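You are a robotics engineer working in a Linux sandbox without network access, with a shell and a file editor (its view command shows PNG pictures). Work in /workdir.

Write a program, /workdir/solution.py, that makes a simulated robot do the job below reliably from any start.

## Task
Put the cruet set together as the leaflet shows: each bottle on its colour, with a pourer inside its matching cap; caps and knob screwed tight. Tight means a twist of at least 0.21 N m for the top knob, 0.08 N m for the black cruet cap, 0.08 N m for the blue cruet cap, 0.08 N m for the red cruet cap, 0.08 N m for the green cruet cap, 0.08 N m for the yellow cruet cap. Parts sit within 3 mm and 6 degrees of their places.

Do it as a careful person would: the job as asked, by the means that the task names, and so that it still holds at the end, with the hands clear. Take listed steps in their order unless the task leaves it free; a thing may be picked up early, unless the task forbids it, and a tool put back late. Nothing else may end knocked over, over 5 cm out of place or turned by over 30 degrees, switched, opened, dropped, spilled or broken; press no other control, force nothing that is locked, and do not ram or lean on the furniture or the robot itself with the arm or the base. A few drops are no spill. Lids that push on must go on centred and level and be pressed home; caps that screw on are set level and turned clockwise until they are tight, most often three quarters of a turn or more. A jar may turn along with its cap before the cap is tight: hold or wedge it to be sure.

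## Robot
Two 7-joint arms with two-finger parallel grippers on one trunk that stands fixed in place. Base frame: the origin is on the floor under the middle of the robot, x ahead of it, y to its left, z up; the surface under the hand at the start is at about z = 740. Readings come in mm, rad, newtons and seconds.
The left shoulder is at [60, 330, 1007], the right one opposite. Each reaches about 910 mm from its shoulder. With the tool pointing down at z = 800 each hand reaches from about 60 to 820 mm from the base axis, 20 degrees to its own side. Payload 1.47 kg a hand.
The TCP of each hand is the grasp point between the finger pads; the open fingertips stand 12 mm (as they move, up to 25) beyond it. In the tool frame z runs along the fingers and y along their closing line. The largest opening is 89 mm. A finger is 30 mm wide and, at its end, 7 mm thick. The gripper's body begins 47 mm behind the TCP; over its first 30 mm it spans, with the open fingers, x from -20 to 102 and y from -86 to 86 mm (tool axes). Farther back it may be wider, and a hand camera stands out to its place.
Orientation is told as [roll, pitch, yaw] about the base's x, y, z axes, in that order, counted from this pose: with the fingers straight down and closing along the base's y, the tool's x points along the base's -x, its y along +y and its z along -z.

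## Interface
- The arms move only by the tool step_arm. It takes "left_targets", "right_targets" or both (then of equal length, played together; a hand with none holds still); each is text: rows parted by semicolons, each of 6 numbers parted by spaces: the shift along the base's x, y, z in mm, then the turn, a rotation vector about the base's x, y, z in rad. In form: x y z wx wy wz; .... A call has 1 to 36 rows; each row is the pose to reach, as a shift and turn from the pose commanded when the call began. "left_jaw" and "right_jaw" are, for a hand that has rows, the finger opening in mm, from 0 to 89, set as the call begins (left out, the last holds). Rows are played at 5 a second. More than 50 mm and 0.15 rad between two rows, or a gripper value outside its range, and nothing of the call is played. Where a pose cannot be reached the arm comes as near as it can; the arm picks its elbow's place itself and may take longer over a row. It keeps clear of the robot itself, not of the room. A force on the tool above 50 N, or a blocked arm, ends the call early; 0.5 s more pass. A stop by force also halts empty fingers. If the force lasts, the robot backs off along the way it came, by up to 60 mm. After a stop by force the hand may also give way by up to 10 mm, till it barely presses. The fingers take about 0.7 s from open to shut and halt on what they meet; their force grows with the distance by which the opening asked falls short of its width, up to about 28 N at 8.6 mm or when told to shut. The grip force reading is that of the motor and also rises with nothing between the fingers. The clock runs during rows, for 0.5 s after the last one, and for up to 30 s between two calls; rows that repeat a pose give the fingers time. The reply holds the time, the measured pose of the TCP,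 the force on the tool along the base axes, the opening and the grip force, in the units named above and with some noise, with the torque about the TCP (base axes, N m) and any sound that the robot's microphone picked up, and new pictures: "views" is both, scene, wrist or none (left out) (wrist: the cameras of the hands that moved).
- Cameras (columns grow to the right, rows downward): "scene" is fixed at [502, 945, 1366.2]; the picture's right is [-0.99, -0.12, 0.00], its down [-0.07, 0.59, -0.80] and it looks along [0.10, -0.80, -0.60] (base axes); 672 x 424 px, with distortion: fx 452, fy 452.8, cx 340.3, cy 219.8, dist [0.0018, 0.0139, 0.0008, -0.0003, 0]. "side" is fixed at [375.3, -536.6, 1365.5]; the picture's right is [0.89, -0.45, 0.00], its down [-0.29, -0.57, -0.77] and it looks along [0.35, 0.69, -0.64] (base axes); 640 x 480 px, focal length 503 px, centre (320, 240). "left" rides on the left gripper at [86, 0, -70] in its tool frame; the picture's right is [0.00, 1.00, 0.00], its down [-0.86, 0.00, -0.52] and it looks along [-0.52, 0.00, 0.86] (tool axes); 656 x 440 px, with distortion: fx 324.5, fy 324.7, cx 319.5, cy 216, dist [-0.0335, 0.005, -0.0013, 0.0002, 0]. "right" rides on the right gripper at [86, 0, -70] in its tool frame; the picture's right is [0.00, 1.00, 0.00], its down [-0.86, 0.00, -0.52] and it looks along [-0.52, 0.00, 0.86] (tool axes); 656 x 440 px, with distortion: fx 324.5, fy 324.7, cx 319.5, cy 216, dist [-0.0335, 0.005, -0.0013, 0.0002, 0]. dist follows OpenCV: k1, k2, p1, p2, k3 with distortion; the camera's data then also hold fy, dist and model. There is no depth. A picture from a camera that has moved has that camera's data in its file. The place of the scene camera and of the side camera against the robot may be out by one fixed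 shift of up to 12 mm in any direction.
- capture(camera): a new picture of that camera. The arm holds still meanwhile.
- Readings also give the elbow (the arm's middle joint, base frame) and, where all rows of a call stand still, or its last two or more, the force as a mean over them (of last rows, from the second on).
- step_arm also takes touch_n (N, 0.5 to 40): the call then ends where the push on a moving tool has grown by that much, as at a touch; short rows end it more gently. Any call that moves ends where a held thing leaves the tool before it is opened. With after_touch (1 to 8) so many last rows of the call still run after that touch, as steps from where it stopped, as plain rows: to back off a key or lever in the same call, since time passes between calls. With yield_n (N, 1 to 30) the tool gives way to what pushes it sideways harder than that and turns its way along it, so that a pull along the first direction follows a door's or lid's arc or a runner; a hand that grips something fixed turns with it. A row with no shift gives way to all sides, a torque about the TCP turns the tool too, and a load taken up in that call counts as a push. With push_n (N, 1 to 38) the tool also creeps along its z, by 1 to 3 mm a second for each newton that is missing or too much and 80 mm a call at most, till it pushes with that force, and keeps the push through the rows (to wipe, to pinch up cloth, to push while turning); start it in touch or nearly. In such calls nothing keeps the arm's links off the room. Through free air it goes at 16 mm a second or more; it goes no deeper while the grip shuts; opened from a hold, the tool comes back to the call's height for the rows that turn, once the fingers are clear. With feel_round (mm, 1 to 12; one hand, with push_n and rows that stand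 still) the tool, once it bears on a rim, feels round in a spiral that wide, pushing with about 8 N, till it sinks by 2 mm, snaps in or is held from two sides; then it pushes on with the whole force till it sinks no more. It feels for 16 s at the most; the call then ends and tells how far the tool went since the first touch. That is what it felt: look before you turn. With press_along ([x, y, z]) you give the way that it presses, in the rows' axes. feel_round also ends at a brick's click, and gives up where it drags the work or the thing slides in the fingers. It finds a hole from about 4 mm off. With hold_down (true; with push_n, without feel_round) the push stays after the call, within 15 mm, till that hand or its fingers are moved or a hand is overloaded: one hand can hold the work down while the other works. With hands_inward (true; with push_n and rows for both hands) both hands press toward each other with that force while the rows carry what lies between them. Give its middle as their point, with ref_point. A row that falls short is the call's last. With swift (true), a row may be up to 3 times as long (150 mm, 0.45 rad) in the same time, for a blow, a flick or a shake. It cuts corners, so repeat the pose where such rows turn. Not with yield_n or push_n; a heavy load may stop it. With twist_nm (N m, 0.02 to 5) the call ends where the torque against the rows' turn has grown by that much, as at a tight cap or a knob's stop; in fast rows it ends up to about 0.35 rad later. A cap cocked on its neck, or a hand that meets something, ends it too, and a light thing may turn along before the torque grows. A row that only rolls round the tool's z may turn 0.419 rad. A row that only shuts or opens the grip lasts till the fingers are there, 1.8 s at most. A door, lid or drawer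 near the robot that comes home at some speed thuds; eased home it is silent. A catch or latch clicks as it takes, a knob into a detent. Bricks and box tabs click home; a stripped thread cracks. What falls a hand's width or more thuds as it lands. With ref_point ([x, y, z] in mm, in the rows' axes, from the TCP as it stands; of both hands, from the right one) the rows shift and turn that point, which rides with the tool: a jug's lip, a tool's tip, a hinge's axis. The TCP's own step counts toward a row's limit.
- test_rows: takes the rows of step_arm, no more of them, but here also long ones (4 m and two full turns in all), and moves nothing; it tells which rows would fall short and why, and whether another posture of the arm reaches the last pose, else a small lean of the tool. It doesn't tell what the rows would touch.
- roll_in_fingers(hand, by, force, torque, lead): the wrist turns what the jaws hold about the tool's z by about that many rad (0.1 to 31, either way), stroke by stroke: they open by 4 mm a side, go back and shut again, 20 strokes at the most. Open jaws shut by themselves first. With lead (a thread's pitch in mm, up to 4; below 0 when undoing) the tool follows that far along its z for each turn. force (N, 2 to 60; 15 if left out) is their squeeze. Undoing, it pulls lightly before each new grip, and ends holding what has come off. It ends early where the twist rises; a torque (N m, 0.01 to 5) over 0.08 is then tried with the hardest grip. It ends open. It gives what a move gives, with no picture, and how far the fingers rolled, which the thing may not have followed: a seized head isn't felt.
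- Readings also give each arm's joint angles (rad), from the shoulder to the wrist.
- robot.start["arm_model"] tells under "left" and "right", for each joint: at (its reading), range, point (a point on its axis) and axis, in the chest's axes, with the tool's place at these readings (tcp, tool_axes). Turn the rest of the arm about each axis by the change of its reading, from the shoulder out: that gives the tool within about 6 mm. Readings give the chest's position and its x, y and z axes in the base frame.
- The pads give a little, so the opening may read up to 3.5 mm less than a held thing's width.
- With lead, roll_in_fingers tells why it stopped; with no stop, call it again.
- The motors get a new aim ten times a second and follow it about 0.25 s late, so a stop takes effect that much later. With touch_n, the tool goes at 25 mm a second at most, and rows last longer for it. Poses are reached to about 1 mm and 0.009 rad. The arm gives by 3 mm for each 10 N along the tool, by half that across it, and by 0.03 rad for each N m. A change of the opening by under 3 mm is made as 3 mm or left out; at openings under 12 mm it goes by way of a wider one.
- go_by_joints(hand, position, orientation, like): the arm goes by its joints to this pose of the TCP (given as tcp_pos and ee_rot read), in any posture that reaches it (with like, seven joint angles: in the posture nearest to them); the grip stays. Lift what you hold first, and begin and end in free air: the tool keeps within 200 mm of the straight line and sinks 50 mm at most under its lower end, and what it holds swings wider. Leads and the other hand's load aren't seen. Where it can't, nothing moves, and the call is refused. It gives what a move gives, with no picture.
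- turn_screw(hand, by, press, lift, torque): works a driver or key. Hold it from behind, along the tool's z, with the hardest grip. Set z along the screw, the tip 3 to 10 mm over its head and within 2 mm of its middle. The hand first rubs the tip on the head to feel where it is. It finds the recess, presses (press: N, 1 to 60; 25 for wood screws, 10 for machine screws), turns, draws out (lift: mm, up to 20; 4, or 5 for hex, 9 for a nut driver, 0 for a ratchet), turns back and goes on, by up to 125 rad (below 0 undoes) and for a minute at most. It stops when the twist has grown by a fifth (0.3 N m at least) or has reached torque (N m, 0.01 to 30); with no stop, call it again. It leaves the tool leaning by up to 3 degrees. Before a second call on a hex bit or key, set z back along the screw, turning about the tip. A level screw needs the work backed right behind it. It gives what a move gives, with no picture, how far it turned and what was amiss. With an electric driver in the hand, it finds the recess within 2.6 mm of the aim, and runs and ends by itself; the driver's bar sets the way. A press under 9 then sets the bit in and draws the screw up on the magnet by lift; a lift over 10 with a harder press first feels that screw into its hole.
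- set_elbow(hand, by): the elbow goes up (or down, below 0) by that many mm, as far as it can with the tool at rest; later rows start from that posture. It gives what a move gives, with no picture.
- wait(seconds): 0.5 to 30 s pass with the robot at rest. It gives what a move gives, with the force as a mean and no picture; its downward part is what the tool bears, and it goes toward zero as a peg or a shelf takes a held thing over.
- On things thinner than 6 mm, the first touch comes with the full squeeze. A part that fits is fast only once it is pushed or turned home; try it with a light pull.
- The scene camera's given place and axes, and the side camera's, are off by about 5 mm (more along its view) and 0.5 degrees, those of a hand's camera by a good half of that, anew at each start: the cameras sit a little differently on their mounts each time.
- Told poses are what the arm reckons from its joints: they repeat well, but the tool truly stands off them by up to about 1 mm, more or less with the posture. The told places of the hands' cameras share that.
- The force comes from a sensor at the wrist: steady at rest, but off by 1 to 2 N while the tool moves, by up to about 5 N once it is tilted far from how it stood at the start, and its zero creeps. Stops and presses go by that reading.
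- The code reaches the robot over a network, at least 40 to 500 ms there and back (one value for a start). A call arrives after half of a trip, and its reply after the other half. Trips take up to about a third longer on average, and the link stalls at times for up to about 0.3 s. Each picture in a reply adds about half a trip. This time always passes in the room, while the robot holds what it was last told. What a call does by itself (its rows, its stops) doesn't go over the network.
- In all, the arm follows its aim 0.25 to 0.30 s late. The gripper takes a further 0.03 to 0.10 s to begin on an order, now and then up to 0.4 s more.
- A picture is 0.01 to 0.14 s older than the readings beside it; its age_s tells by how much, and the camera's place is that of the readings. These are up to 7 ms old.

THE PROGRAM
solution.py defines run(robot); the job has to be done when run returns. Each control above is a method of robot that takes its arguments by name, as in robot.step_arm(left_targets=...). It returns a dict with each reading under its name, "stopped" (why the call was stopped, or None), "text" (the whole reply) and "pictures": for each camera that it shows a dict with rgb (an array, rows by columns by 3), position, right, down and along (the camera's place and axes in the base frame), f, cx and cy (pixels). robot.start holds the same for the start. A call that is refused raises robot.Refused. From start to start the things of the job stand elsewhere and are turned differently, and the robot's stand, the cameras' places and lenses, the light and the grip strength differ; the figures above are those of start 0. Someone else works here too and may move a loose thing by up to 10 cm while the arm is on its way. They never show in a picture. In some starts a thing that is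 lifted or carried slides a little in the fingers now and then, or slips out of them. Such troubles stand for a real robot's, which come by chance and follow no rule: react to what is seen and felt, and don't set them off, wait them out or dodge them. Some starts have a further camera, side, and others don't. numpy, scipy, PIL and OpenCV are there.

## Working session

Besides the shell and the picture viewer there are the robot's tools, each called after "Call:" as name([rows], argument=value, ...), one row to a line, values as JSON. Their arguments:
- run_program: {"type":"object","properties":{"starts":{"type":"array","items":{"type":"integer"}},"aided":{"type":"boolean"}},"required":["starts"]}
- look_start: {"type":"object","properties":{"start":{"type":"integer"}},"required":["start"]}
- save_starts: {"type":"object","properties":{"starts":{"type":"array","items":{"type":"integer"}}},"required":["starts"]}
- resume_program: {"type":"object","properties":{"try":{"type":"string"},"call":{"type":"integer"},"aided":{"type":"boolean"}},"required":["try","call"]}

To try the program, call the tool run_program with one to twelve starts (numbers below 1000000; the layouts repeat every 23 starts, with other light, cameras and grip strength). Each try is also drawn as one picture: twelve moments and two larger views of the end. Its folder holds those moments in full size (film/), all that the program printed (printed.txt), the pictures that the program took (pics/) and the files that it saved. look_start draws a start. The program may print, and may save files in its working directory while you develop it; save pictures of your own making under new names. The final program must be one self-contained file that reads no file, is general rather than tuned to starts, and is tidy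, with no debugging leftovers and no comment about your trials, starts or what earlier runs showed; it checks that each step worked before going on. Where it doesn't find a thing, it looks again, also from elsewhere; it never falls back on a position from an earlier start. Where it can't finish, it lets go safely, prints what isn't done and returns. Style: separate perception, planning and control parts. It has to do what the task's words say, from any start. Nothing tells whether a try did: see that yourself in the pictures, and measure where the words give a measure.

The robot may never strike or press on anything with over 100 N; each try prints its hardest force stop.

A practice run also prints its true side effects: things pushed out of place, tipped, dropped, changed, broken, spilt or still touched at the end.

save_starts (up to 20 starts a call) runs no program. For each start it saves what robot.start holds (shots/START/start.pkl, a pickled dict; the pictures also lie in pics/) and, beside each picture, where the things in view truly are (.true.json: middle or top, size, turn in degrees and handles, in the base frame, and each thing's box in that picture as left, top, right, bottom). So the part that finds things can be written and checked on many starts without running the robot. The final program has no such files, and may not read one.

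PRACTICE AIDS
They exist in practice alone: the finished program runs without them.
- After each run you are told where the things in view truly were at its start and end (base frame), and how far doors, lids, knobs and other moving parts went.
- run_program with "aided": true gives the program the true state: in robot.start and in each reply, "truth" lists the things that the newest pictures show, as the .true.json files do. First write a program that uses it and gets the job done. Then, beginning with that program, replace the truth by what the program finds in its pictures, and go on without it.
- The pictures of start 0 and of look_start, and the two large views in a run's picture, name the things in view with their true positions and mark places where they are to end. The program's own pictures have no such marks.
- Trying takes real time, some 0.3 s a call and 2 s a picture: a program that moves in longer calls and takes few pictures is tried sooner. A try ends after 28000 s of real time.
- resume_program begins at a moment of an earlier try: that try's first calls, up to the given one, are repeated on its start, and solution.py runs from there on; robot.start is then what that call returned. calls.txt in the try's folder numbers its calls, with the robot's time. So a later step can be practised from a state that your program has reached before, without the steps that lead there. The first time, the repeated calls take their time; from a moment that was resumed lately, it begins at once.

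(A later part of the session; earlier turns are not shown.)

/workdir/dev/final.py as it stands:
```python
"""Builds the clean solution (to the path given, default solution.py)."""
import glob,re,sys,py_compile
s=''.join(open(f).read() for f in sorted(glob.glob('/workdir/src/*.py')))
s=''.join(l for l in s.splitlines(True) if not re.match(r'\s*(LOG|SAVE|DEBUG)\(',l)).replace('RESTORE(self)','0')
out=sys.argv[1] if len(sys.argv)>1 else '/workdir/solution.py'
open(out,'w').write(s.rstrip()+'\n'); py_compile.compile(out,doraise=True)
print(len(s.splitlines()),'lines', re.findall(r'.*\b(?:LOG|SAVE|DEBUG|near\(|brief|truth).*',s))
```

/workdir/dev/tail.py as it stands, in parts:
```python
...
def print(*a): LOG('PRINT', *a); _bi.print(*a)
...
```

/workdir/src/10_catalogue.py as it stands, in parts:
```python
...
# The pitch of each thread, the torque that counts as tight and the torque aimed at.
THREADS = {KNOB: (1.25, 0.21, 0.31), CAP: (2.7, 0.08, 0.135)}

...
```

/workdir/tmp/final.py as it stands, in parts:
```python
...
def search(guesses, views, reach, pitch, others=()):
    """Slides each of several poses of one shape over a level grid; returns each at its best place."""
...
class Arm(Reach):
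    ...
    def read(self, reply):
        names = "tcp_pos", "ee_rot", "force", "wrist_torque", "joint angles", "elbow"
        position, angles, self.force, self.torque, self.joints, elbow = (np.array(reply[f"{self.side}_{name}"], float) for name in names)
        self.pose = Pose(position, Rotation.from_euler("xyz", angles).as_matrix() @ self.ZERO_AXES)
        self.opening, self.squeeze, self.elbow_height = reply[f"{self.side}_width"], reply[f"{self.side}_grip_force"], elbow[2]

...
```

```bash
cd /workdir; cat src/20_v* src/25_m* 
```

```text
# --------------------------------------------------------------------------------------------
# Perception: pictures, and fitting shapes to their edges
# --------------------------------------------------------------------------------------------

def sample(image, pixels):
    """The image's values at these pixels, zero outside it."""
    flat = pixels.reshape(-1, 2).astype(np.float32)
    rows = np.pad(flat, ((0, -len(flat) % 1024), (0, 0))).reshape(-1, 1024, 2)
    values = cv2.remap(image, rows, None, cv2.INTER_LINEAR) if len(flat) else np.zeros((0, 0) + image.shape[2:])
    return values.reshape((-1,) + image.shape[2:])[:len(flat)].reshape(pixels.shape[:-1] + image.shape[2:])


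def grown(mask, pixels):
    return cv2.dilate(mask, cv2.getStructuringElement(cv2.MORPH_ELLIPSE, (2 * pixels + 1,) * 2))


def ramp(values, zero, one):
    return np.clip((values - zero) / (one - zero), 0, 1)


def gradients(image):
    """The colour gradient's square, times the cosine and sine of twice its angle, and alone."""
    tone = np.log(image + 0.15)
    grey = tone.mean(2, keepdims=True)
    tone = grey + 1.5 * cv2.GaussianBlur(tone - grey, (0, 0), 0.8)
    gx, gy = (cv2.Sobel(tone, -1, *order, scale=0.125) for order in ((1, 0), (0, 1)))
    xx, yy, xy = (a @ np.full(3, 1 / 3, np.float32) for a in (gx * gx, gy * gy, gx * gy))
    return xx - yy, 2 * xy, xx + yy


def grain_of(image, noise):
    """Edge direction at each pixel as cosine and sine of twice its angle, fading where it is flat."""
    cosine, sine, square = gradients(image)
    return np.dstack([cosine, sine]) / (square + 0.015 ** 2 + 4 * noise)[..., None]


# Hue and its tolerance in degrees, and the saturations between which each paint lies.
PAINTS = {"red": (0, 16, 0.38, 2), "yellow": (51, 11, 0.45, 2), "green": (128, 38, 0.25, 2), "blue": (224, 18, 0.48, 2),
          "wood": (30, 12, 0.22, 0.82), "mat": (210, 35, 0.13, 0.5)}


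def paint(colours, name, sheen=0.0):
    """How much each colour looks like a paint, from 0 to 1, if a sheen may fade it; the table's colour is (1, 1, 1)."""
    hue, saturation, value = cv2.cvtColor(colours.reshape(1, -1, 3), cv2.COLOR_RGB2HSV).reshape(colours.shape).T
    if name == "black":
        like = ramp(value, 0.6, 0.42) * ramp(saturation * value, 0.1, 0.06) * (value > 0)
    else:
        middle, tolerance, least, most = PAINTS[name]
        least *= 1 - sheen
        like = (ramp(abs(wrap(hue - middle, 360)), tolerance + 3, tolerance - 3)
                * ramp(saturation, least - 0.05, least + 0.05) * ramp(saturation, most + 0.05, most - 0.05))
    return like.T


def screened(points, eye, parts):
    """Whether any of the parts lies between each point and an eye."""
    hidden = np.zeros(points.shape[:-1], bool)
    for part in parts:
        hidden |= part.shape.hides(part.to_own(points), part.to_own(eye), 1.0)
    return hidden


class Camera:
    """What has been learnt about a hand camera: how it sits on its mount and how it renders the table."""

    def __init__(self):
        self.shift, self.turn = np.zeros(3), np.zeros(3)  # tool axes; the turn is about the fingertips
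        self.tint = np.full(3, 128.0)


class View:
    """A picture of a hand camera, with the pose of the tool that carried it."""
    PIVOT = np.array([10.0, 0.0, 15.0])

    def __init__(self, picture, tcp, tool_axes, opening, camera):
        self.picture, self.tcp, self.tool_axes, self.opening, self.camera = picture, tcp, tool_axes, opening, camera
        self.focal = np.array([picture["f"], picture.get("fy", picture["f"])])
        self.centre = np.array([picture["cx"], picture["cy"]])
        self.distortion = np.array(picture.get("dist", np.zeros(5)), float)
        self.image = cv2.GaussianBlur((picture["rgb"] / camera.tint).astype(np.float32), (0, 0), 0.8)
        self.align()

    def align(self):
        """Sets the camera's pose from the told one and the mount's correction, and masks the fingers."""
        pivot = self.tcp + self.tool_axes @ self.PIVOT
        rotation = turned(self.tool_axes @ self.camera.turn)
        self.eye = pivot + rotation @ (self.picture["position"] - pivot) + self.tool_axes @ self.camera.shift
        self.axes = rotation @ np.array([self.picture[key] for key in ("right", "down", "along")]).T
        hidden = np.zeros(self.image.shape[:2], np.uint8)
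        for box in finger_boxes(self.opening):
            if box[5] > -30:
                corners = np.array(list(product(*box.reshape(3, 2))))
                pixels = self.project(self.tcp + corners @ self.tool_axes.T)
                cv2.fillConvexPoly(hidden, cv2.convexHull(pixels.astype(np.int32)), 1)
        hidden[:1], hidden[-20:], hidden[:, :1], hidden[:, -1:] = 1, 1, 1, 1
        self.clear = 1 - grown(hidden, 4).astype(np.float32)

    def project(self, points):
        local = (points - self.eye) @ self.axes
        depth = np.maximum(local[..., 2], 1.0)
        x, y = np.clip(local[..., 0] / depth, -2, 2), np.clip(local[..., 1] / depth, -2, 2)
        k1, k2, p1, p2, k3 = self.distortion
        rr = x * x + y * y
        radial = 1 + rr * (k1 + rr * (k2 + rr * k3))
        bent = [x * radial + 2 * p1 * x * y + p2 * (rr + 2 * x * x), y * radial + p1 * (rr + 2 * y * y) + 2 * p2 * x * y]
        return np.stack(bent, -1) * self.focal + self.centre

    def sees(self, points, screens=()):
        """Whether points lie in the picture, behind neither the fingers nor any of these parts."""
        return (sample(self.clear, self.project(points)) > 0.9) & ~screened(points, self.eye, screens)

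    def colours(self, points):
        return sample(self.image, self.project(points))

    def normals(self, points, tangents):
        """Pixels of edge points, the edges' unit normals in the picture, and how little they are foreshortened."""
        pixels = self.project(points)
        along = self.project(points + 0.5 * tangents) - pixels
        length = norm(along, axis=-1, keepdims=True) + 1e-9
        full = 0.5 * self.focal[0] / np.maximum((points - self.eye) @ self.axes[:, 2], 1)
        return pixels, along[..., ::-1] * [1, -1] / length, np.minimum(length[..., 0] / full, 1)

    @cached_property
    def grain(self):
        return grain_of(self.image, self.noise) * self.clear[..., None]

    @cached_property
    def noise(self):
        return np.median(gradients(self.image[:240])[2][::3, ::3])

    def covered(self, parts, margin=0):
        """The pixels that these parts cover."""
        mask = np.zeros(self.clear.shape, np.uint8)
        for part in parts:
            for hull in part.shape.hulls:
                cv2.fillConvexPoly(mask, cv2.convexHull(np.rint(self.project(part.to_base(hull))).astype(np.int32)), 1)
        return grown(mask, margin)

    def without(self, parts, mats=()):
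        """This view less what these parts cover and less the mats' edges."""
        rest = copy(self)
        rest.clear = self.clear * (1 - self.covered(parts, 3))
        cover = self.covered(mats)
        rest.grain = self.grain * (rest.clear * (1 - grown(cover, 3) * grown(1 - cover, 3)))[..., None]
        return rest

    def agreement(self, pixels, normals):
        """From 1, where the picture has an edge with this normal, to -1 where its edge runs across."""
        grain = sample(self.grain, pixels)
        nx, ny = normals[..., 0], normals[..., 1]
        return grain[..., 0] * (nx * nx - ny * ny) + grain[..., 1] * 2 * nx * ny

    def edge_offsets(self, points, tangents, span):
        """For edge points: pixels to the picture's nearest edge, its weight, and pixels per mm of shift."""
        pixels, normals, fullness = self.normals(points, tangents)
        steps = np.arange(-span - 1, span + 1.1, 0.5)
        line = pixels[:, None] + steps[:, None] * normals[:, None]
        aside = normals[:, None, ::-1] * [1, -1]
        profile = sum(sample(self.image, line + k * aside) for k in (-1.2, 0, 1.2)) / 3
        slope = norm(profile[:, 2:] - profile[:, :-2], axis=2) / (profile.mean((1, 2))[:, None] + 0.15)
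        before, here, after, steps = slope[:, :-2], slope[:, 1:-1], slope[:, 2:], steps[2:-2]
        merit = np.sqrt(here) * (here >= before) * (here > after) * np.exp(-(steps / span) ** 2)
        pick = np.arange(len(points)), merit.argmax(1)
        fine = 0.25 * (after - before)[pick] / np.maximum((2 * here - before - after)[pick], 1e-6)
        weight = (merit[pick] > 0) * fullness * here[pick] ** 2 / (here[pick] ** 2 + 0.06 ** 2)
        rate = np.stack([((self.project(points + e) - pixels) * normals).sum(1) for e in 0.1 * np.eye(3)], 1) / 0.1
        return steps[pick[1]] + np.clip(fine, -0.5, 0.5), weight, rate


def screens_for(view, place, reach, parts):
    """Those of the parts that may hide something within reach of a place."""
    ray = view.eye - place
    near = []
    for part in parts:
        centre = part.along(part.shape.height / 2)
        share = np.clip((centre - place) @ ray / (ray @ ray), 0, 1)
        if norm(place + share * ray - centre) < reach + np.hypot(part.shape.radius, part.shape.height / 2):
            near.append(part)
    return near


def visible_edges(part, view, others=()):
    points, tangents, shows = part.shape.outline(part.to_own(view.eye)[None])
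    points, tangents = part.to_base(points[0][shows[0]]), tangents[shows[0]] @ part.axes.T
    seen = view.sees(points, screens_for(view, part.middle, part.shape.radius + part.shape.height / 2, others))
    return points[seen], tangents[seen]


def edge_score(part, views, others=()):
    """How well the pictures bear out the part's edges, from about 0 to 1."""
    total = weight = 0.0
    for view in views:
        pixels, normals, fullness = view.normals(*visible_edges(part, view, others))
        total += fullness @ view.agreement(pixels, normals)
        weight += fullness.sum()
    return total / (weight + 10)


def robust_solve(rates, offsets, weights, slack, so_far, scale):
    """The step that explains edge offsets, ignoring strays; slack is how far each unknown may go in all."""
    slack = np.maximum(slack, 1e-7)
    step = np.zeros(len(slack))
    for _ in range(4):
        w = 0.5 * weights / (1 + ((offsets - rates @ step) / scale) ** 2) ** 2
        step = np.linalg.solve((rates.T * w) @ rates + np.diag(slack ** -2.0),
                               rates.T @ (w * offsets) - so_far / slack ** 2)
    return step


def refine(part, views, slack, others=(), spans=(4, 3, 2, 2), axes=np.eye(3)):
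    """Moves a part onto its edges; slack is its freedom to shift along and turn about each of the axes."""
    so_far = np.zeros(6)
    for span in spans:
        rows = []
        for view in views:
            points, tangents = visible_edges(part, view, others)
            if len(points):
                offsets, weights, rate = view.edge_offsets(points, tangents, span)
                rows.append(np.column_stack([offsets, weights, rate @ axes, np.cross(points - part.middle, rate) @ axes]))
        if not rows:
            break
        rows = np.vstack(rows)
        step = robust_solve(rows[:, 2:], rows[:, 0], rows[:, 1], np.array(slack, float), so_far, 0.7 * span)
        so_far += step
        part = part.moved(axes @ step[:3], axes @ step[3:])
    return replace(part, score=edge_score(part, views, others))


def search(guesses, views, reach, pitch, others=()):
    """Slides each of several poses of one shape over a level grid; returns each at its best place."""
    line = np.arange(-reach, reach + 1e-6, pitch)
    shifts = np.array([(x, y) for x in line for y in line if np.hypot(x, y) <= reach + pitch / 2], np.float32)
    shape = guesses[0].shape
    batch = max(1, 100000 // (len(shape.rim_points) * (len(shifts) + 8 * len(shape.hulls))))
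    scores = np.vstack([shift_scores(guesses[i:i + batch], views, shifts, others) for i in range(0, len(guesses), batch)])
    return [replace(guess.moved((*shifts[s.argmax()], 0)), score=s.max()) for guess, s in zip(guesses, scores)]


def shift_scores(guesses, views, shifts, others):
    """The edge score of each of several poses of one shape at each of several level shifts."""
    shape = guesses[0].shape
    origins, axes = np.array([guess.origin for guess in guesses]), np.array([guess.axes for guess in guesses])
    total, weight = np.zeros((len(guesses), len(shifts))), np.zeros(len(guesses))
    for view in views:
        points, tangents, shows = shape.outline(np.einsum("hi,hij->hj", view.eye - origins, axes))
        which, index = np.nonzero(shows)
        points = origins[which] + np.einsum("nij,nj->ni", axes[which], points[shows])
        tangents = np.einsum("nij,nj->ni", axes[which], tangents[index])
        seen = ~screened(points, view.eye, screens_for(view, guesses[0].middle, shape.radius + shape.height / 2, others))
        which, points, tangents = which[seen], points[seen], tangents[seen]
        pixels, normals, fullness = (a.astype(np.float32) for a in view.normals(points, tangents))
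        rate = np.stack([view.project(points + e) - pixels for e in np.eye(3)[:2]], 1).astype(np.float32)
        votes = view.agreement(pixels[:, None] + shifts @ rate, normals[:, None])
        share = ((which == np.arange(len(guesses))[:, None]) * fullness).astype(np.float32)
        total += share @ votes
        weight += share.sum(1)
    return total / (weight[:, None] + 10)


# --------------------------------------------------------------------------------------------
# Perception: how a camera sits on its mount
# --------------------------------------------------------------------------------------------

# Edges of one finger as the camera sees them: from, to and a direction out of the finger (tool axes, y from the pad).
SHUT_FINGER = [((15, 6.1, 7), (15, 6.1, 21), (0, 1, 0)), ((15, 2, 22.8), (15, 5, 22.8), (0, 0, 1)),
               ((15, 11.8, -15), (15, 11.8, 3), (0, 1, 0)), ((15, 7.5, 4.4), (15, 10.5, 4.4), (0, 0, 1))]
OPEN_FINGER = [((15, 7.4, -4), (15, 7.4, 9), (0, 1, 0)), ((15, 2.5, 10.7), (15, 6.5, 10.7), (0, 0, 1)),
               ((-12, 0, 10.7), (10, 0, 10.7), (0, 0, 1)), ((-14.5, 0, -12), (-14.5, 0, 8), (-1, 0, 0))]


def finger_edges(view):
    """Points on the fingers' outline, its tangents and outward directions."""
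    edges = np.array(SHUT_FINGER if view.opening < 40 else OPEN_FINGER, float)
    edges[:, :2, 1] += view.opening / 2
    edges = np.vstack([edges, edges * [1, -1, 1]]) @ view.tool_axes.T
    start, end, outward = np.repeat(edges, 8, 0).transpose(1, 0, 2)
    share = np.tile(np.linspace(0, 1, 8), len(edges))[:, None]
    return view.tcp + start + share * (end - start), (end - start) / norm(end - start, axis=1)[:, None], outward


def find_fingers(camera, views):
    """Shifts the camera to where the dark fingers stand out best against what lies behind them."""
    shifts = np.array(list(product(np.arange(-13.0, 14), repeat=3)))
    contrast = 0
    for view in views:
        points, _, outward = (a[1::3] for a in finger_edges(view))
        tone = np.log(view.image.mean(2) + 0.2)
        for point, out in zip(points, outward):
            inner, outer = (sample(tone, view.project(point + side * out - shifts @ view.tool_axes.T)) for side in (-1.2, 1.2))
            contrast += outer - inner
    camera.shift = camera.shift + shifts[contrast.argmax()]


def calibrate(finger_views, views=(), things=(), others=()):
    """Corrects the cameras' mounts till the fingers fit and all views agree on the things; returns these."""
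    cameras, things = list(dict.fromkeys(view.camera for view in finger_views)), list(things)
    slack = np.array([(4, 4, 4, 0.006, 0.006, 0.006)] * len(cameras) + [(3, 3, 0, 0, 0, 0.05)] * len(things))
    sightings = [(view, None) for view in finger_views] + list(product(views, range(len(things))))
    for span in (5, 4, 3, 2, 2):
        rows = []
        for view, i in sightings:
            view.align()
            points, tangents = finger_edges(view)[:2] if i is None else visible_edges(things[i], view, others)
            offsets, weights, rate = view.edge_offsets(points, tangents, span)
            lever = points - view.tcp - view.tool_axes @ view.PIVOT
            rates = np.zeros((len(points), *slack.shape))
            rates[:, cameras.index(view.camera)] = -np.hstack([rate @ view.tool_axes, np.cross(lever, rate) @ view.tool_axes])
            if i is not None:
                rates[:, len(cameras) + i] = np.hstack([rate, np.cross(points - things[i].middle, rate)])
            rows.append(np.column_stack([offsets, weights * (1 if i is None else 0.2), rates.reshape(-1, slack.size)]))
        rows = np.vstack(rows)
        so_far = np.array([(*camera.shift, *camera.turn) for camera in cameras] + [np.zeros(6)] * len(things))
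        steps = robust_solve(rows[:, 2:], rows[:, 0], rows[:, 1], slack.ravel(), so_far.ravel(), 0.7 * span).reshape(-1, 2, 3)
        for camera, (shift, turn) in zip(cameras, steps):
            camera.shift, camera.turn = camera.shift + shift, camera.turn + turn
        things = [thing.moved(*step) for thing, step in zip(things, steps[len(cameras):])]
    for view in [*finger_views, *views]:
        view.align()
    return things


def table_tint(view):
    """How the camera renders the bare strip of table in front of the robot."""
    strip = np.array(list(product(range(330, 420, 5), range(-200, 500, 5), [TABLE])))
    return np.percentile(view.colours(strip[view.sees(strip)]), 65, axis=0) * view.camera.tint
```

```bash
cd /workdir; cat src/30_f* src/35_c* 
```

```text
# --------------------------------------------------------------------------------------------
# Perception: finding things anywhere on the table
# --------------------------------------------------------------------------------------------

SLIDE = (4, 4, 0, 0, 0, 0)  # freedoms for refine()
SLIDE_AND_TURN = (4, 4, 0, 0, 0, 0.1)
LOOSE = (4, 4, 0.5, 0.02, 0.02, 0.2)


class Chart:
    """A level grid on which several views are laid over each other."""

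    def __init__(self, views, pitch, area=((320, 900), (-400, 760))):
        self.views, self.pitch = views, pitch
        self.grid = np.dstack(np.meshgrid(*(np.arange(a, b, pitch) for a, b in area), indexing="ij"))

    def blend(self, z, layer):
        """The mean, over the views, of layer(view, its picture laid flat at this height)."""
        points = np.insert(self.grid, 2, z, axis=2)
        total, count = 0, 0.3
        for view in self.views:
            pixels = view.project(points).astype(np.float32)
            seen = cv2.remap(view.clear, pixels, None, cv2.INTER_LINEAR)[..., None]
            flat = cv2.remap(view.image, pixels, None, cv2.INTER_LINEAR, borderMode=cv2.BORDER_REPLICATE)
            total, count = total + seen * np.atleast_3d(layer(view, flat)), count + seen
        return np.squeeze(total / count)

    def painted(self, z, name):
        return self.blend(z, lambda view, flat: paint(flat, name))

    def polar(self, reach):
        line = self.pitch * np.arange(-int(reach / self.pitch) - 2, int(reach / self.pitch) + 3)
        return np.hypot(line[:, None], line), np.arctan2(line[:, None], line)

    def mean_round(self, values, inner, outer):
        """The mean of the values over a ring round each cell."""
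        off, _ = self.polar(outer)
        ring = (off >= inner) & (off <= outer)
        return cv2.filter2D(values, -1, ring / ring.sum(), borderType=cv2.BORDER_CONSTANT)

    def circles(self, z, *radii):
        """How well each cell fits as the middle of level circles at this height."""
        grain = self.blend(z, lambda view, flat: grain_of(flat, view.noise))
        off, angle = self.polar(max(radii))
        ring = sum(ramp(abs(off - radius), self.pitch, 0) for radius in radii)
        return sum(cv2.filter2D(grain[..., i], -1, wave(2 * angle) * ring / ring.sum(), borderType=cv2.BORDER_CONSTANT)
                   for i, wave in enumerate((np.cos, np.sin)))

    def peaks(self, values, least, count, spacing=14):
        """The places of the highest local maxima."""
        found = (values > least) & (values >= ndimage.maximum_filter(values, 2 * int(spacing / self.pitch) + 1))
        return self.grid[found][np.argsort(-values[found])[:count]]


def best(parts, count=1):
    return sorted(parts, key=lambda part: -part.score)[:count]


def find_mats(views):
    """The two mats, left one first."""
    chart = Chart(views, 4.0)
    like = chart.painted(MAT, "mat") - 0.4
    mats = []
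    for shape in (RIGHT_MAT, LEFT_MAT):
        side = chart.grid[..., 1] > mats[0].origin[1] + 250 if mats else abs(chart.grid[..., 1] + 50) < 210
        fit = cv2.blur(like, tuple(np.rint(2 * shape.half[1::-1] / chart.pitch).astype(int)), borderType=cv2.BORDER_CONSTANT)
        for place in chart.peaks(fit * side, 0.05, 1):
            guesses = [Part(shape, at_height(place, TABLE), tilted(h, 0)) for h in np.arange(-12, 12.1, 1.0) * DEG]
            mats.append(refine(best(search(guesses, views, 20, 2))[0], views, SLIDE_AND_TURN))
    return mats[::-1]


def fittings_of(mats):
    return [Part(shape, mat.to_base(np.array([x, y, mat.shape.height])))
            for mat in mats for shape, x, y in FITTINGS[mat.shape]]


def find_leaflet(views, mats):
    """The leaflet leans behind the gap between the mats."""
    foot = np.mean([mat.origin for mat in mats], 0) + [178, 25, 5]
    guesses = []
    for heading, aside in product(np.arange(-5, 5.1, 0.5) * DEG, (-60, -20, 20, 60)):
        axes = tilted(heading, -LEAFLET.lean)
        guesses.append(Part(LEAFLET, foot + [0, aside, 0] + axes @ [LEAFLET.half[0], 0, -LEAFLET.height], axes))
    return refine(best(search(guesses, views, 30, 2))[0], views, SLIDE_AND_TURN)


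def supports(place, reach, mats):
    """The heights on which something within reach of a place may rest."""
    inside = max((-(abs(mat.to_own(at_height(place, 0)))[:2] - mat.shape.half[:2]).max() for mat in mats), default=-np.inf)
    return [MAT] * int(inside > -reach) + [TABLE] * int(inside < reach)


def paint_share(points, name, views, others=()):
    """The share of these points that shows in a paint."""
    colours = [view.colours(points[view.sees(points, others)]) for view in views]
    return paint(np.vstack([*colours, np.zeros((2, 3))]).astype(np.float32), name).mean()


def slot_colour_fit(stand, views):
    """How well the colours round the stand's slots agree with its heading."""
    ring = 25 * level(headings(360, 12)) + 22 * UP
    return np.mean([paint_share(stand.to_base(slot + ring), colour, views) for slot, colour in zip(SLOTS, COLOURS)])


def find_stand(views, shape=STAND):
    """The stand, bare or as the shape that it has with parts on it."""
    chart = Chart(views, 1.5)
    wood = chart.painted(TABLE + 15, "wood")
    disc = chart.mean_round(wood, 0, 92) - chart.mean_round(wood, 98, 115)
    places = chart.peaks(np.maximum(disc, 0) * chart.circles(TABLE + 14.3, 92), 0.01, 3)
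    found = [best(search([Part(shape, at_height(place, TABLE), tilted(h, 0)) for h in headings(72, 2)], views, 4, 1))[0]
             for place in places]
    for stand in best(found):
        stand = refine(stand, views, SLIDE_AND_TURN)
        turns = [stand.moved(turn=UP * k * SLOT_ANGLE) for k in range(5)]
        return refine(max(turns, key=lambda s: slot_colour_fit(s, views) + edge_score(s, views)), views, SLIDE_AND_TURN)
    return None


def band_share(bottle, colour, views, others=()):
    """The share of a bottle's band that shows in a colour."""
    outward = level(headings(360, 15)) @ bottle.axes.T
    colours = [np.zeros((3, 3))]
    for view in views:
        ray = view.eye - bottle.middle
        facing = outward[outward @ ray > 21 + 0.25 * norm(ray)]
        points = np.vstack([bottle.along(z) + 21 * facing for z in (49, 57, 64)])
        colours.append(view.colours(points[view.sees(points, screens_for(view, bottle.middle, 25, others))]))
    return paint(np.vstack(colours).astype(np.float32), colour, 0.45).mean()


def paint_fit(part, name, views):
    """The shares of a part's silhouette and of its surroundings that show in a paint."""
    sums = np.zeros((2, 2))
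    for view in views:
        inside = view.covered([part])
        for i, region in enumerate((inside, grown(inside, 7) - grown(inside, 2))):
            colours = view.image[region * view.clear > 0]
            sums[i] += (paint(colours, name).sum(), len(colours)) if len(colours) else (0, 0)
    return sums[:, 0] / (sums[:, 1] + 100)


def mouth_fit(cap, views):
    """Above zero if the cap's open end shows dark inside its rim and its closed end does not."""
    outward = level(headings(360, 15)) @ cap.axes.T
    total, weight = 0.0, 0.2
    for view, (end, sign) in product(views, ((cap.origin, 1), (cap.top, -1))):
        facing = sign * cap.axis @ (end - view.eye) / norm(end - view.eye) - 0.15
        if facing > 0 and view.sees(end + 13 * outward).mean() > 0.7:
            inside, rim = (np.median(view.colours(end + radius * outward).mean(1)) + 0.03 for radius in (8, 13.5))
            total, weight = total + facing * sign * np.clip(np.log(rim / inside) - 0.12, -0.15, 0.15), weight + facing
    return total / weight


def paint_of(shape, colour):
    return colour or {KNOB: "black", SHORT_SLEEVE: "wood", LONG_SLEEVE: "wood"}.get(shape)


def likeness(part, views, others=()):
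    """How well edges and paint together bear out a part."""
    fit = 1.0
    if part.shape is BOTTLE:
        fit = min(1.0, 2 * band_share(part, part.colour, views, others))
    elif part.shape is POURER:
        fit = 1 - paint_fit(part, "mat", views)[0]
    elif paint_of(*part.kind):
        fill, spill = paint_fit(part, paint_of(*part.kind), views)
        fit = (fill - spill) * (0.9 + 1.5 * mouth_fit(part, views) if part.shape is CAP else 1)
    in_sight = ramp(max((view.sees(part.skin()).mean() for view in views), default=0), 0.3, 0.75)
    return edge_score(part, views, others) * np.sqrt(max(fit, 0)) * in_sight * (0.85 if part.tilt > 150 * DEG else 1)


def fits_near(kind, place, reach, views, others, mats, pitch=1.5):
    """The best few poses of a part that rests near a place."""
    shape, colour = kind
    views = [view for view in views if view.sees(at_height(place, MAT + 10) + 20 * level(headings(360, 90))).any()]
    perches = {(0.0, fitting.top[2]) for fitting in fittings_of(mats)
               if shape in (BOTTLE, CAP) and apart(fitting.origin, place) < reach + 8}
    found = []
    for tilt, support in [*product(shape.rests, supports(place, reach + 8, mats)), *perches]:
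        turns = headings(360, pitch * min(13.3, 333 / shape.height)) if np.sin(tilt) > 0.1 else [0.0]
        found += best(search([resting(shape, place, support, h, tilt, colour) for h in turns], views, reach, pitch, others), 2)
    return [refine(part, views, LOOSE, others, (3, 2, 2)) for part in best(found, 4)]


def speckle(view, flat):
    """How far each cell stands out from the usual colour round it, as steel does."""
    colours = np.clip(160 * cv2.blur(flat, (2, 2)), 0, 255).astype(np.uint8)
    excess = (colours - cv2.medianBlur(colours, 25).astype(np.float32)) / 160
    grey, blue = excess.mean(2), cv2.blur(excess[..., 2] - excess[..., 0], (3, 3))
    return np.minimum(np.maximum(grey, -0.4 * grey) + np.maximum(blue, 0), 0.25) * (1 - paint(flat, "mat"))


def work_area(mats):
    """The part of the table that is searched for parts."""
    left, right = (mat.origin for mat in mats)
    return (max(300, right[0] - 340), right[0] + 290), (right[1] - 305, left[1] + 330)


def overlap(a, b):
    depth = -min(a.shape.distance(a.to_own(b.skin())).min(), b.shape.distance(b.to_own(a.middle)))
    return depth > 4 or norm(a.middle - b.middle) < 12


class Finder:
    """Finds loose parts in a set of views, the big ones first; known is what else stands there."""

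    def __init__(self, views, known, mats, area):
        self.views, self.known, self.mats, self.area = views, list(known), mats, area
        self.rest = views

    def find(self, wanted):
        """wanted lists the kinds of the parts, each as often as it occurs."""
        wanted, found = list(wanted), []
        for stage, shapes, least in ((self.guards, {GUARD}, 0.3), (self.upright_bottles, {BOTTLE}, 0.35),
                                     (self.painted_parts, {BOTTLE, CAP, KNOB, SHORT_SLEEVE, LONG_SLEEVE}, 0.28),
                                     (self.pourers, {POURER}, 0.15)):
            kinds = [kind for kind in dict.fromkeys(wanted) if kind[0] in shapes]
            if not kinds:
                continue
            self.rest = [view.without(self.known, self.mats) for view in self.views]
            judges = (self.views, self.known) if shapes == {BOTTLE} else (self.rest, ())
            candidates = [replace(part, score=likeness(part, *judges)) for part in stage(kinds)]
            for part in best(candidates, None):
                if part.score > least and part.kind in wanted and not any(overlap(part, other) for other in self.known):
                    wanted.remove(part.kind)
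                    found.append(part)
                    self.known.append(part)
        return found

    def guards(self, kinds):
        chart, found = Chart(self.rest, 1.5, self.area), []
        rings = np.maximum(chart.circles(MAT + 3, 23.5, 26.5), chart.circles(TABLE + 4, 23.5, 26.5))
        for place in chart.peaks(chart.mean_round(np.maximum(rings, 0) ** 3, 55, 61), 0, 3):
            guesses = [resting(GUARD, place, z, h) for z in supports(place, 60, self.mats) for h in headings(72, 2)]
            found += best(search(guesses, self.rest, 6, 1.5))
        return [refine(guard, self.rest, (4, 4, 3, 0.05, 0.05, 0.1), (), (5, 4, 3, 2, 2)) for guard in best(found)]

    def upright_bottles(self, kinds):
        chart = Chart(self.views, 1.5, self.area)
        found = [refine(resting(BOTTLE, place, support), self.views, LOOSE, self.known, (3, 2, 2)) for support in (TABLE, MAT)
                 for place in chart.peaks(chart.circles(support + BOTTLE.height, 7.8, 11), 0.15, 8)]
        return [replace(bottle, colour=colour) for bottle in found for _, colour in kinds]

    def painted_parts(self, kinds):
        chart, found = Chart(self.rest, 2.0, self.area), []
        for name in dict.fromkeys(paint_of(*kind) for kind in kinds):
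            height, size = (4, 10) if name == "wood" else (11, 16)
            blobs = chart.painted(MAT + height, name)
            places = chart.peaks(chart.mean_round(blobs, 0, size) - chart.mean_round(blobs, 36, 42), 0.2, 4)
            for place, kind in product(places, [kind for kind in kinds if paint_of(*kind) == name]):
                found += fits_near(kind, place, 22 if kind[0] is LONG_SLEEVE else 12, self.views, self.known, self.mats)
        return found

    def pourers(self, kinds):
        chart = Chart(self.rest, 1.5, self.area)
        specks = np.maximum(chart.blend(MAT + 3, speckle), chart.blend(MAT + 13, speckle))
        places = chart.peaks(chart.mean_round(specks, 0, 11) - chart.mean_round(specks, 22, 28), 0.005, 20)
        return [part for place in places for part in fits_near(kinds[0], place, 12, self.views, self.known, self.mats)]


# --------------------------------------------------------------------------------------------
# Perception: close looks, and what is known of the table
# --------------------------------------------------------------------------------------------

def find_again(part, views, others, mats):
    """A loose part as close views show it near where it is expected, or None."""
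    rest = [view.without(others, mats) for view in views]
    judges = (views, others) if part.shape is BOTTLE else (rest, ())
    if part.shape is GUARD:
        found = [refine(track(part, views, others), views, (4, 4, 3, 0.05, 0.05, 0.1), others)]
    else:
        found = fits_near(part.kind, part.middle, 16, views, others, mats, 1.0)
    for seen in best(replace(fit, score=max(likeness(fit, *judges), 0.55 * edge_score(fit, *judges))) for fit in found):
        if seen.score > (0.2 if seen.shape is POURER and seen.tilt > 1 else 0.3):
            return upmost(seen)
    return None


def track(part, views, others=()):
    """The stand or the guard, if it may have shifted and turned a little."""
    guesses = [part.moved(turn=UP * turn * DEG) for turn in range(-10, 11, 2)]
    return refine(best(search(guesses, views, 12, 1.0, others))[0], views, SLIDE_AND_TURN, others)


def find_guard_turn(guard, view, others):
    """The guard on the rod, however it is turned."""
    guesses = [guard.moved(turn=UP * turn) for turn in headings(72, 1) - SLOT_ANGLE / 2]
    return refine(best(search(guesses, [view], 1, 1.0, others))[0], [view], (0.5, 0.5, 3, 0.02, 0.02, 0.1), others, (3, 2, 2))


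def find_in_hand(part, view):
    """A part between the fingers, which may have slid down on the pads."""
    found = search([part.raised(-slide) for slide in np.arange(-1.5, 18, 0.5)], [view], 1, 0.5)
    slid, kept = best(found)[0], best(found[:7])[0]
    return part.raised(slid.origin[2] - part.origin[2]) if slid.score > 1.25 * kept.score + 0.02 else part


LEAST_PRESENCE = {SHORT_SLEEVE: 0.24, GUARD: 0.45}


def presence(part, view, others):
    """How well the picture bears out those of a part's edges that the other things don't account for."""
    pixels, normals, fullness = view.normals(*visible_edges(part, view, others))
    for other in others:
        known, known_normals, _ = view.normals(*visible_edges(other, view))
        gap = pixels[:, None] - known
        alike = (norm(gap, axis=2) < 9) & (abs((gap * known_normals).sum(2)) < 4) & (abs(normals @ known_normals.T) > 0.85)
        fullness = fullness * ~alike.any(1)
    return fullness @ view.agreement(pixels, normals) / (fullness.sum() + 10)


class Bench:
    """What is known to be on the table; fitted lists the parts on the stand, in the stand's axes."""

    def __init__(self):
        self.mats, self.leaflet, self.stand, self.fitted, self.loose = [], None, None, [], []
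        self.work_spot = None

    def on_stand(self, part):
        return replace(part, origin=self.stand.to_base(part.origin), axes=self.stand.axes @ part.axes)

    def assembly(self):
        return replace(self.stand, shape=stand_with(tuple(self.fitted)))

    def things(self, *but):
        """All that stands up from the table and the mats."""
        things = [self.leaflet, self.stand, *self.loose, *(self.on_stand(part) for part in self.fitted if part not in but)]
        return [thing for thing in things if thing and thing not in but]

    def relief(self, *but, keep_off=None):
        """The heights of everything, and of a wide zone round a place that is to be kept off."""
        zones = [] if keep_off is None else [Part(KEEP_OUT, at_height(keep_off, TABLE))]
        return Relief([*self.mats, *fittings_of(self.mats), *self.things(*but), *zones])
```

```bash
cd /workdir; sed -i 's/CAP: (2.7, 0.08, 0.135)/CAP: (2.7, 0.08, 0.125)/' src/10_catalogue.py; python3 dev/final.py tmp/final.py; cat > dev/unused.py <<'EOF'
import ast,collections,re
src=open('/workdir/tmp/final.py').read(); T=ast.parse(src)
loads=collections.Counter([n.id for n in ast.walk(T) if isinstance(n,ast.Name) and isinstance(n.ctx,ast.Load)]+[n.attr for n in ast.walk(T) if isinstance(n,ast.Attribute) and isinstance(n.ctx,ast.Load)])
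defs=[n.name for n in ast.walk(T) if isinstance(n,(ast.FunctionDef,ast.ClassDef))]+[n.id for n in ast.walk(T) if isinstance(n,ast.Name) and isinstance(n.ctx,ast.Store)]+[n.attr for n in ast.walk(T) if isinstance(n,ast.Attribute) and isinstance(n.ctx,ast.Store)]+[a.asname or a.name for n in ast.walk(T) if isinstance(n,(ast.Import,ast.ImportFrom)) for a in n.names]
print('unused',sorted({d for d in defs if not loads[d]}))
for f in ast.walk(T):
    if isinstance(f,ast.FunctionDef):
        used={n.id for n in ast.walk(f) if isinstance(n,ast.Name) and isinstance(n.ctx,ast.Load)}
        own={a.arg for a in f.args.args+f.args.kwonlyargs}|{n.id for n in ast.walk(f) if isinstance(n,ast.Name) and isinstance(n.ctx,ast.Store)}
        if own-used-{'self','_'}: print(f.name,own-used-{'self','_'})
        if f.end_lineno-f.lineno>30: print('long',f.name,f.end_lineno-f.lineno)
print(collections.Counter(len(l)//10*10 for l in src.split('\n') if len(l)>110))
print([l for l in src.split('\n') if re.search(r'#.*\b(trial|start \d|earlier|run)\b',l)])
print([f.name for f in ast.walk(T) if isinstance(f,ast.FunctionDef) and not ast.get_docstring(f) and f.end_lineno-f.lineno>4])
for i,l in enumerate(src.split('\n')):
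    if len(l)>120: print(len(l),end=' ')
EOF
python3 dev/unused.py
```

```text
2276 lines []
unused ['_', 'partial']
speckle {'view'}
guards {'kinds'}
Counter({110: 75, 120: 47, 130: 7})
[]
['pick', '__init__', '__init__', '__init__', '__init__', 'project', 'guards', 'painted_parts', '__init__', '__init__', 'rows', 'park', '__init__', 'calibrate_cameras', 'fit', 'check_tight', 'tighten_knob', 'tighten_cap', 'get_bearings']
123 123 125 122 121 121 121 122 122 121 127 126 126 125 123 127 126 126 123 123 122 121 124 122 126 136 121 133 124 128 137 132 137 127 122 121 124 124 134 121 130 124 126 
```

```bash
cd /workdir; awk 'length>120 && !/^ *LOG\(/ {print FILENAME":"FNR": "$0}' src/*.py | sed 's/^src\///'
```

```text
00_head.py:117:         return replace(self, origin=after.to_base(before.to_own(self.origin)), axes=after.axes @ before.axes.T @ self.axes)
10_catalogue.py:31:                                   for z in np.linspace(low + 2, high - 2, int((high - low) / spacing) + 1)]).reshape(-1, 4)
10_catalogue.py:92:         return np.vstack(points), np.vstack([np.tile((b - a) / norm(b - a), (len(p), 1)) for p, (a, b) in zip(points, ends)])
10_catalogue.py:132: STAND = Shape("stand", on_axis((0, 14.7, 92.3, 0), (14.7, 16, 91, 0), (16, 150, 4, 0)) + on_slots((16, 23.2, 28.1, 22.1)),
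10_catalogue.py:152: FITTINGS = {LEFT_MAT: [(PEG, -104.5, y) for y in (0, 70)], RIGHT_MAT: [(HOLDER, x, -45.3) for x in range(-120, 121, 60)]}
10_catalogue.py:153: LEAFLET = Wedge("leaflet", (298, 420), 60 * DEG, [(-140.5, -200, -140.5, 200), (-54, -200, -54, 200), (-140, 0, -54, 0)])
20_views.py:105:         bent = [x * radial + 2 * p1 * x * y + p2 * (rr + 2 * x * x), y * radial + p1 * (rr + 2 * y * y) + 2 * p2 * x * y]
20_views.py:219:                 rows.append(np.column_stack([offsets, weights, rate @ axes, np.cross(points - part.middle, rate) @ axes]))
20_views.py:235:     scores = np.vstack([shift_scores(guesses[i:i + batch], views, shifts, others) for i in range(0, len(guesses), batch)])
20_views.py:249:         seen = ~screened(points, view.eye, screens_for(view, guesses[0].middle, shape.radius + shape.height / 2, others))
25_mount.py:30:             inner, outer = (sample(tone, view.project(point + side * out - shifts @ view.tool_axes.T)) for side in (-1.2, 1.2))
25_mount.py:48:             rates[:, cameras.index(view.camera)] = -np.hstack([rate @ view.tool_axes, np.cross(lever, rate) @ view.tool_axes])
25_mount.py:54:         steps = robust_solve(rows[:, 2:], rows[:, 0], rows[:, 1], slack.ravel(), so_far.ravel(), 0.7 * span).reshape(-1, 2, 3)
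30_finding.py:66:         fit = cv2.blur(like, tuple(np.rint(2 * shape.half[1::-1] / chart.pitch).astype(int)), borderType=cv2.BORDER_CONSTANT)
30_finding.py:90:     inside = max((-(abs(mat.to_own(at_height(place, 0)))[:2] - mat.shape.half[:2]).max() for mat in mats), default=-np.inf)
30_finding.py:183:         found += best(search([resting(shape, place, support, h, tilt, colour) for h in turns], views, reach, pitch, others), 2)
30_finding.py:242:         found = [refine(resting(BOTTLE, place, support), self.views, LOOSE, self.known, (3, 2, 2)) for support in (TABLE, MAT)
35_close.py:28:     return refine(best(search(guesses, [view], 1, 1.0, others))[0], [view], (0.5, 0.5, 3, 0.02, 0.02, 0.1), others, (3, 2, 2))
35_close.py:47:         alike = (norm(gap, axis=2) < 9) & (abs((gap * known_normals).sum(2)) < 4) & (abs(normals @ known_normals.T) > 0.85)
35_close.py:67:         things = [self.leaflet, self.stand, *self.loose, *(self.on_stand(part) for part in self.fitted if part not in but)]
40_planning.py:41:                 heights = cv2.dilate(heights, cv2.getStructuringElement((cv2.MORPH_CROSS, cv2.MORPH_RECT)[m % 2], (3, 3)))
40_planning.py:82:         return self.shoulder + along * span / length + np.sqrt(self.UPPER_ARM ** 2 - along ** 2) * unit(across(UP, span))
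40_planning.py:90:         return Pose(pose.origin - 247 * pointing + 76 * side, np.column_stack([-side, np.cross(pointing, side), -pointing]))
40_planning.py:101:                 and norm(elbow) > 110 + 1.2 * max(0, elbow[2]) * (pose.axes[:, 2] @ level(self.outward(pose.origin)) > 0))
40_planning.py:121:         points = np.vstack(points + [np.vstack(self.bulk(pose, opening)) for opening in ([load.width] if load else [20, 89])])
40_planning.py:205:     options = [(axes, *LYING_GRIP[part.shape], depth, aside) for axes, depth, aside in product(crosswise, (9, 6, 4), (0, -5, 5, -9, 9))]
40_planning.py:242:     for i in np.argsort(stretch / 40 - room + 0.5 * (heights > TABLE) + abs(grid[:, 0] - mats[1].origin[0] + 225) / 200):
40_planning.py:243:         if flat[i] and room[i] and heights[i] <= MAT + 1 and all(apart(grid[i], spot) > 40 for spot in spots) and len(spots) < count:
40_planning.py:249:     """A measure of the handling that a part still needs at a free spot: it is best stood up with its top toward the arm."""
40_planning.py:252:     away = abs(wrap(heading_of(-part.axis) - Reach("left").outward(part.origin), np.pi if part.shape in SLEEVES else 2 * np.pi))
40_planning.py:311:                 if (rank < 3 or not stands(after)) and (work_left(after) < work_left(part) - 1 or apart(after.middle, part.middle) > 30):
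45_plan2.py:27:             options.append((4 * seen - norm(ray) / 100 - 0.3 * norm(like.turn_to(pose)) - (lean / 35) ** 3, unit(axes @ ray), pose))
50_arm.py:20:         position, angles, self.force, self.torque, self.joints, elbow = (np.array(reply[f"{self.side}_{name}"], float) for name in names)
50_arm.py:22:         self.opening, self.squeeze, self.elbow_height = reply[f"{self.side}_width"], reply[f"{self.side}_grip_force"], elbow[2]
50_arm.py:66:         """In free air: notes the force, and corrects the reckoning of the commanded pose a little by the measured one."""
50_arm.py:88:         """Whether the arm can travel to each of these poses in turn, with the load given beside it, and right itself."""
50_arm.py:114:         self.read(self.robot.go_by_joints(hand=self.side, position=self.parked.origin.tolist(), orientation=angles.tolist(),
55_skills.py:33:     arm.play([pushing.moved(radius * level(heading)) for radius in (0.5, 0.9) for heading in headings(360, 45)] + [pushing])
60_job.py:72:         bench.loose = [upmost(part) for part in Finder(views, [stand, bench.leaflet], bench.mats, work_area(bench.mats)).find(wanted)]
60_job.py:125:             if presence(seen, view, bench.things()) > LEAST_PRESENCE[step.shape] and norm(seen.origin - seat.origin) < 4:
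60_job.py:157:         """The best grasp of a part that an arm can carry out, with a pose to let go at; that is None if it can go to its seat."""
60_job.py:170:         """Looks closely at a part and picks it up. Returns it as it then is: in the left hand, or set down in a better way.
60_job.py:251:                 stand = set_down(arm, arm.load.pose_for(bench.work_spot, pose.axes), bench.relief(bench.stand, *bench.fitted))
```

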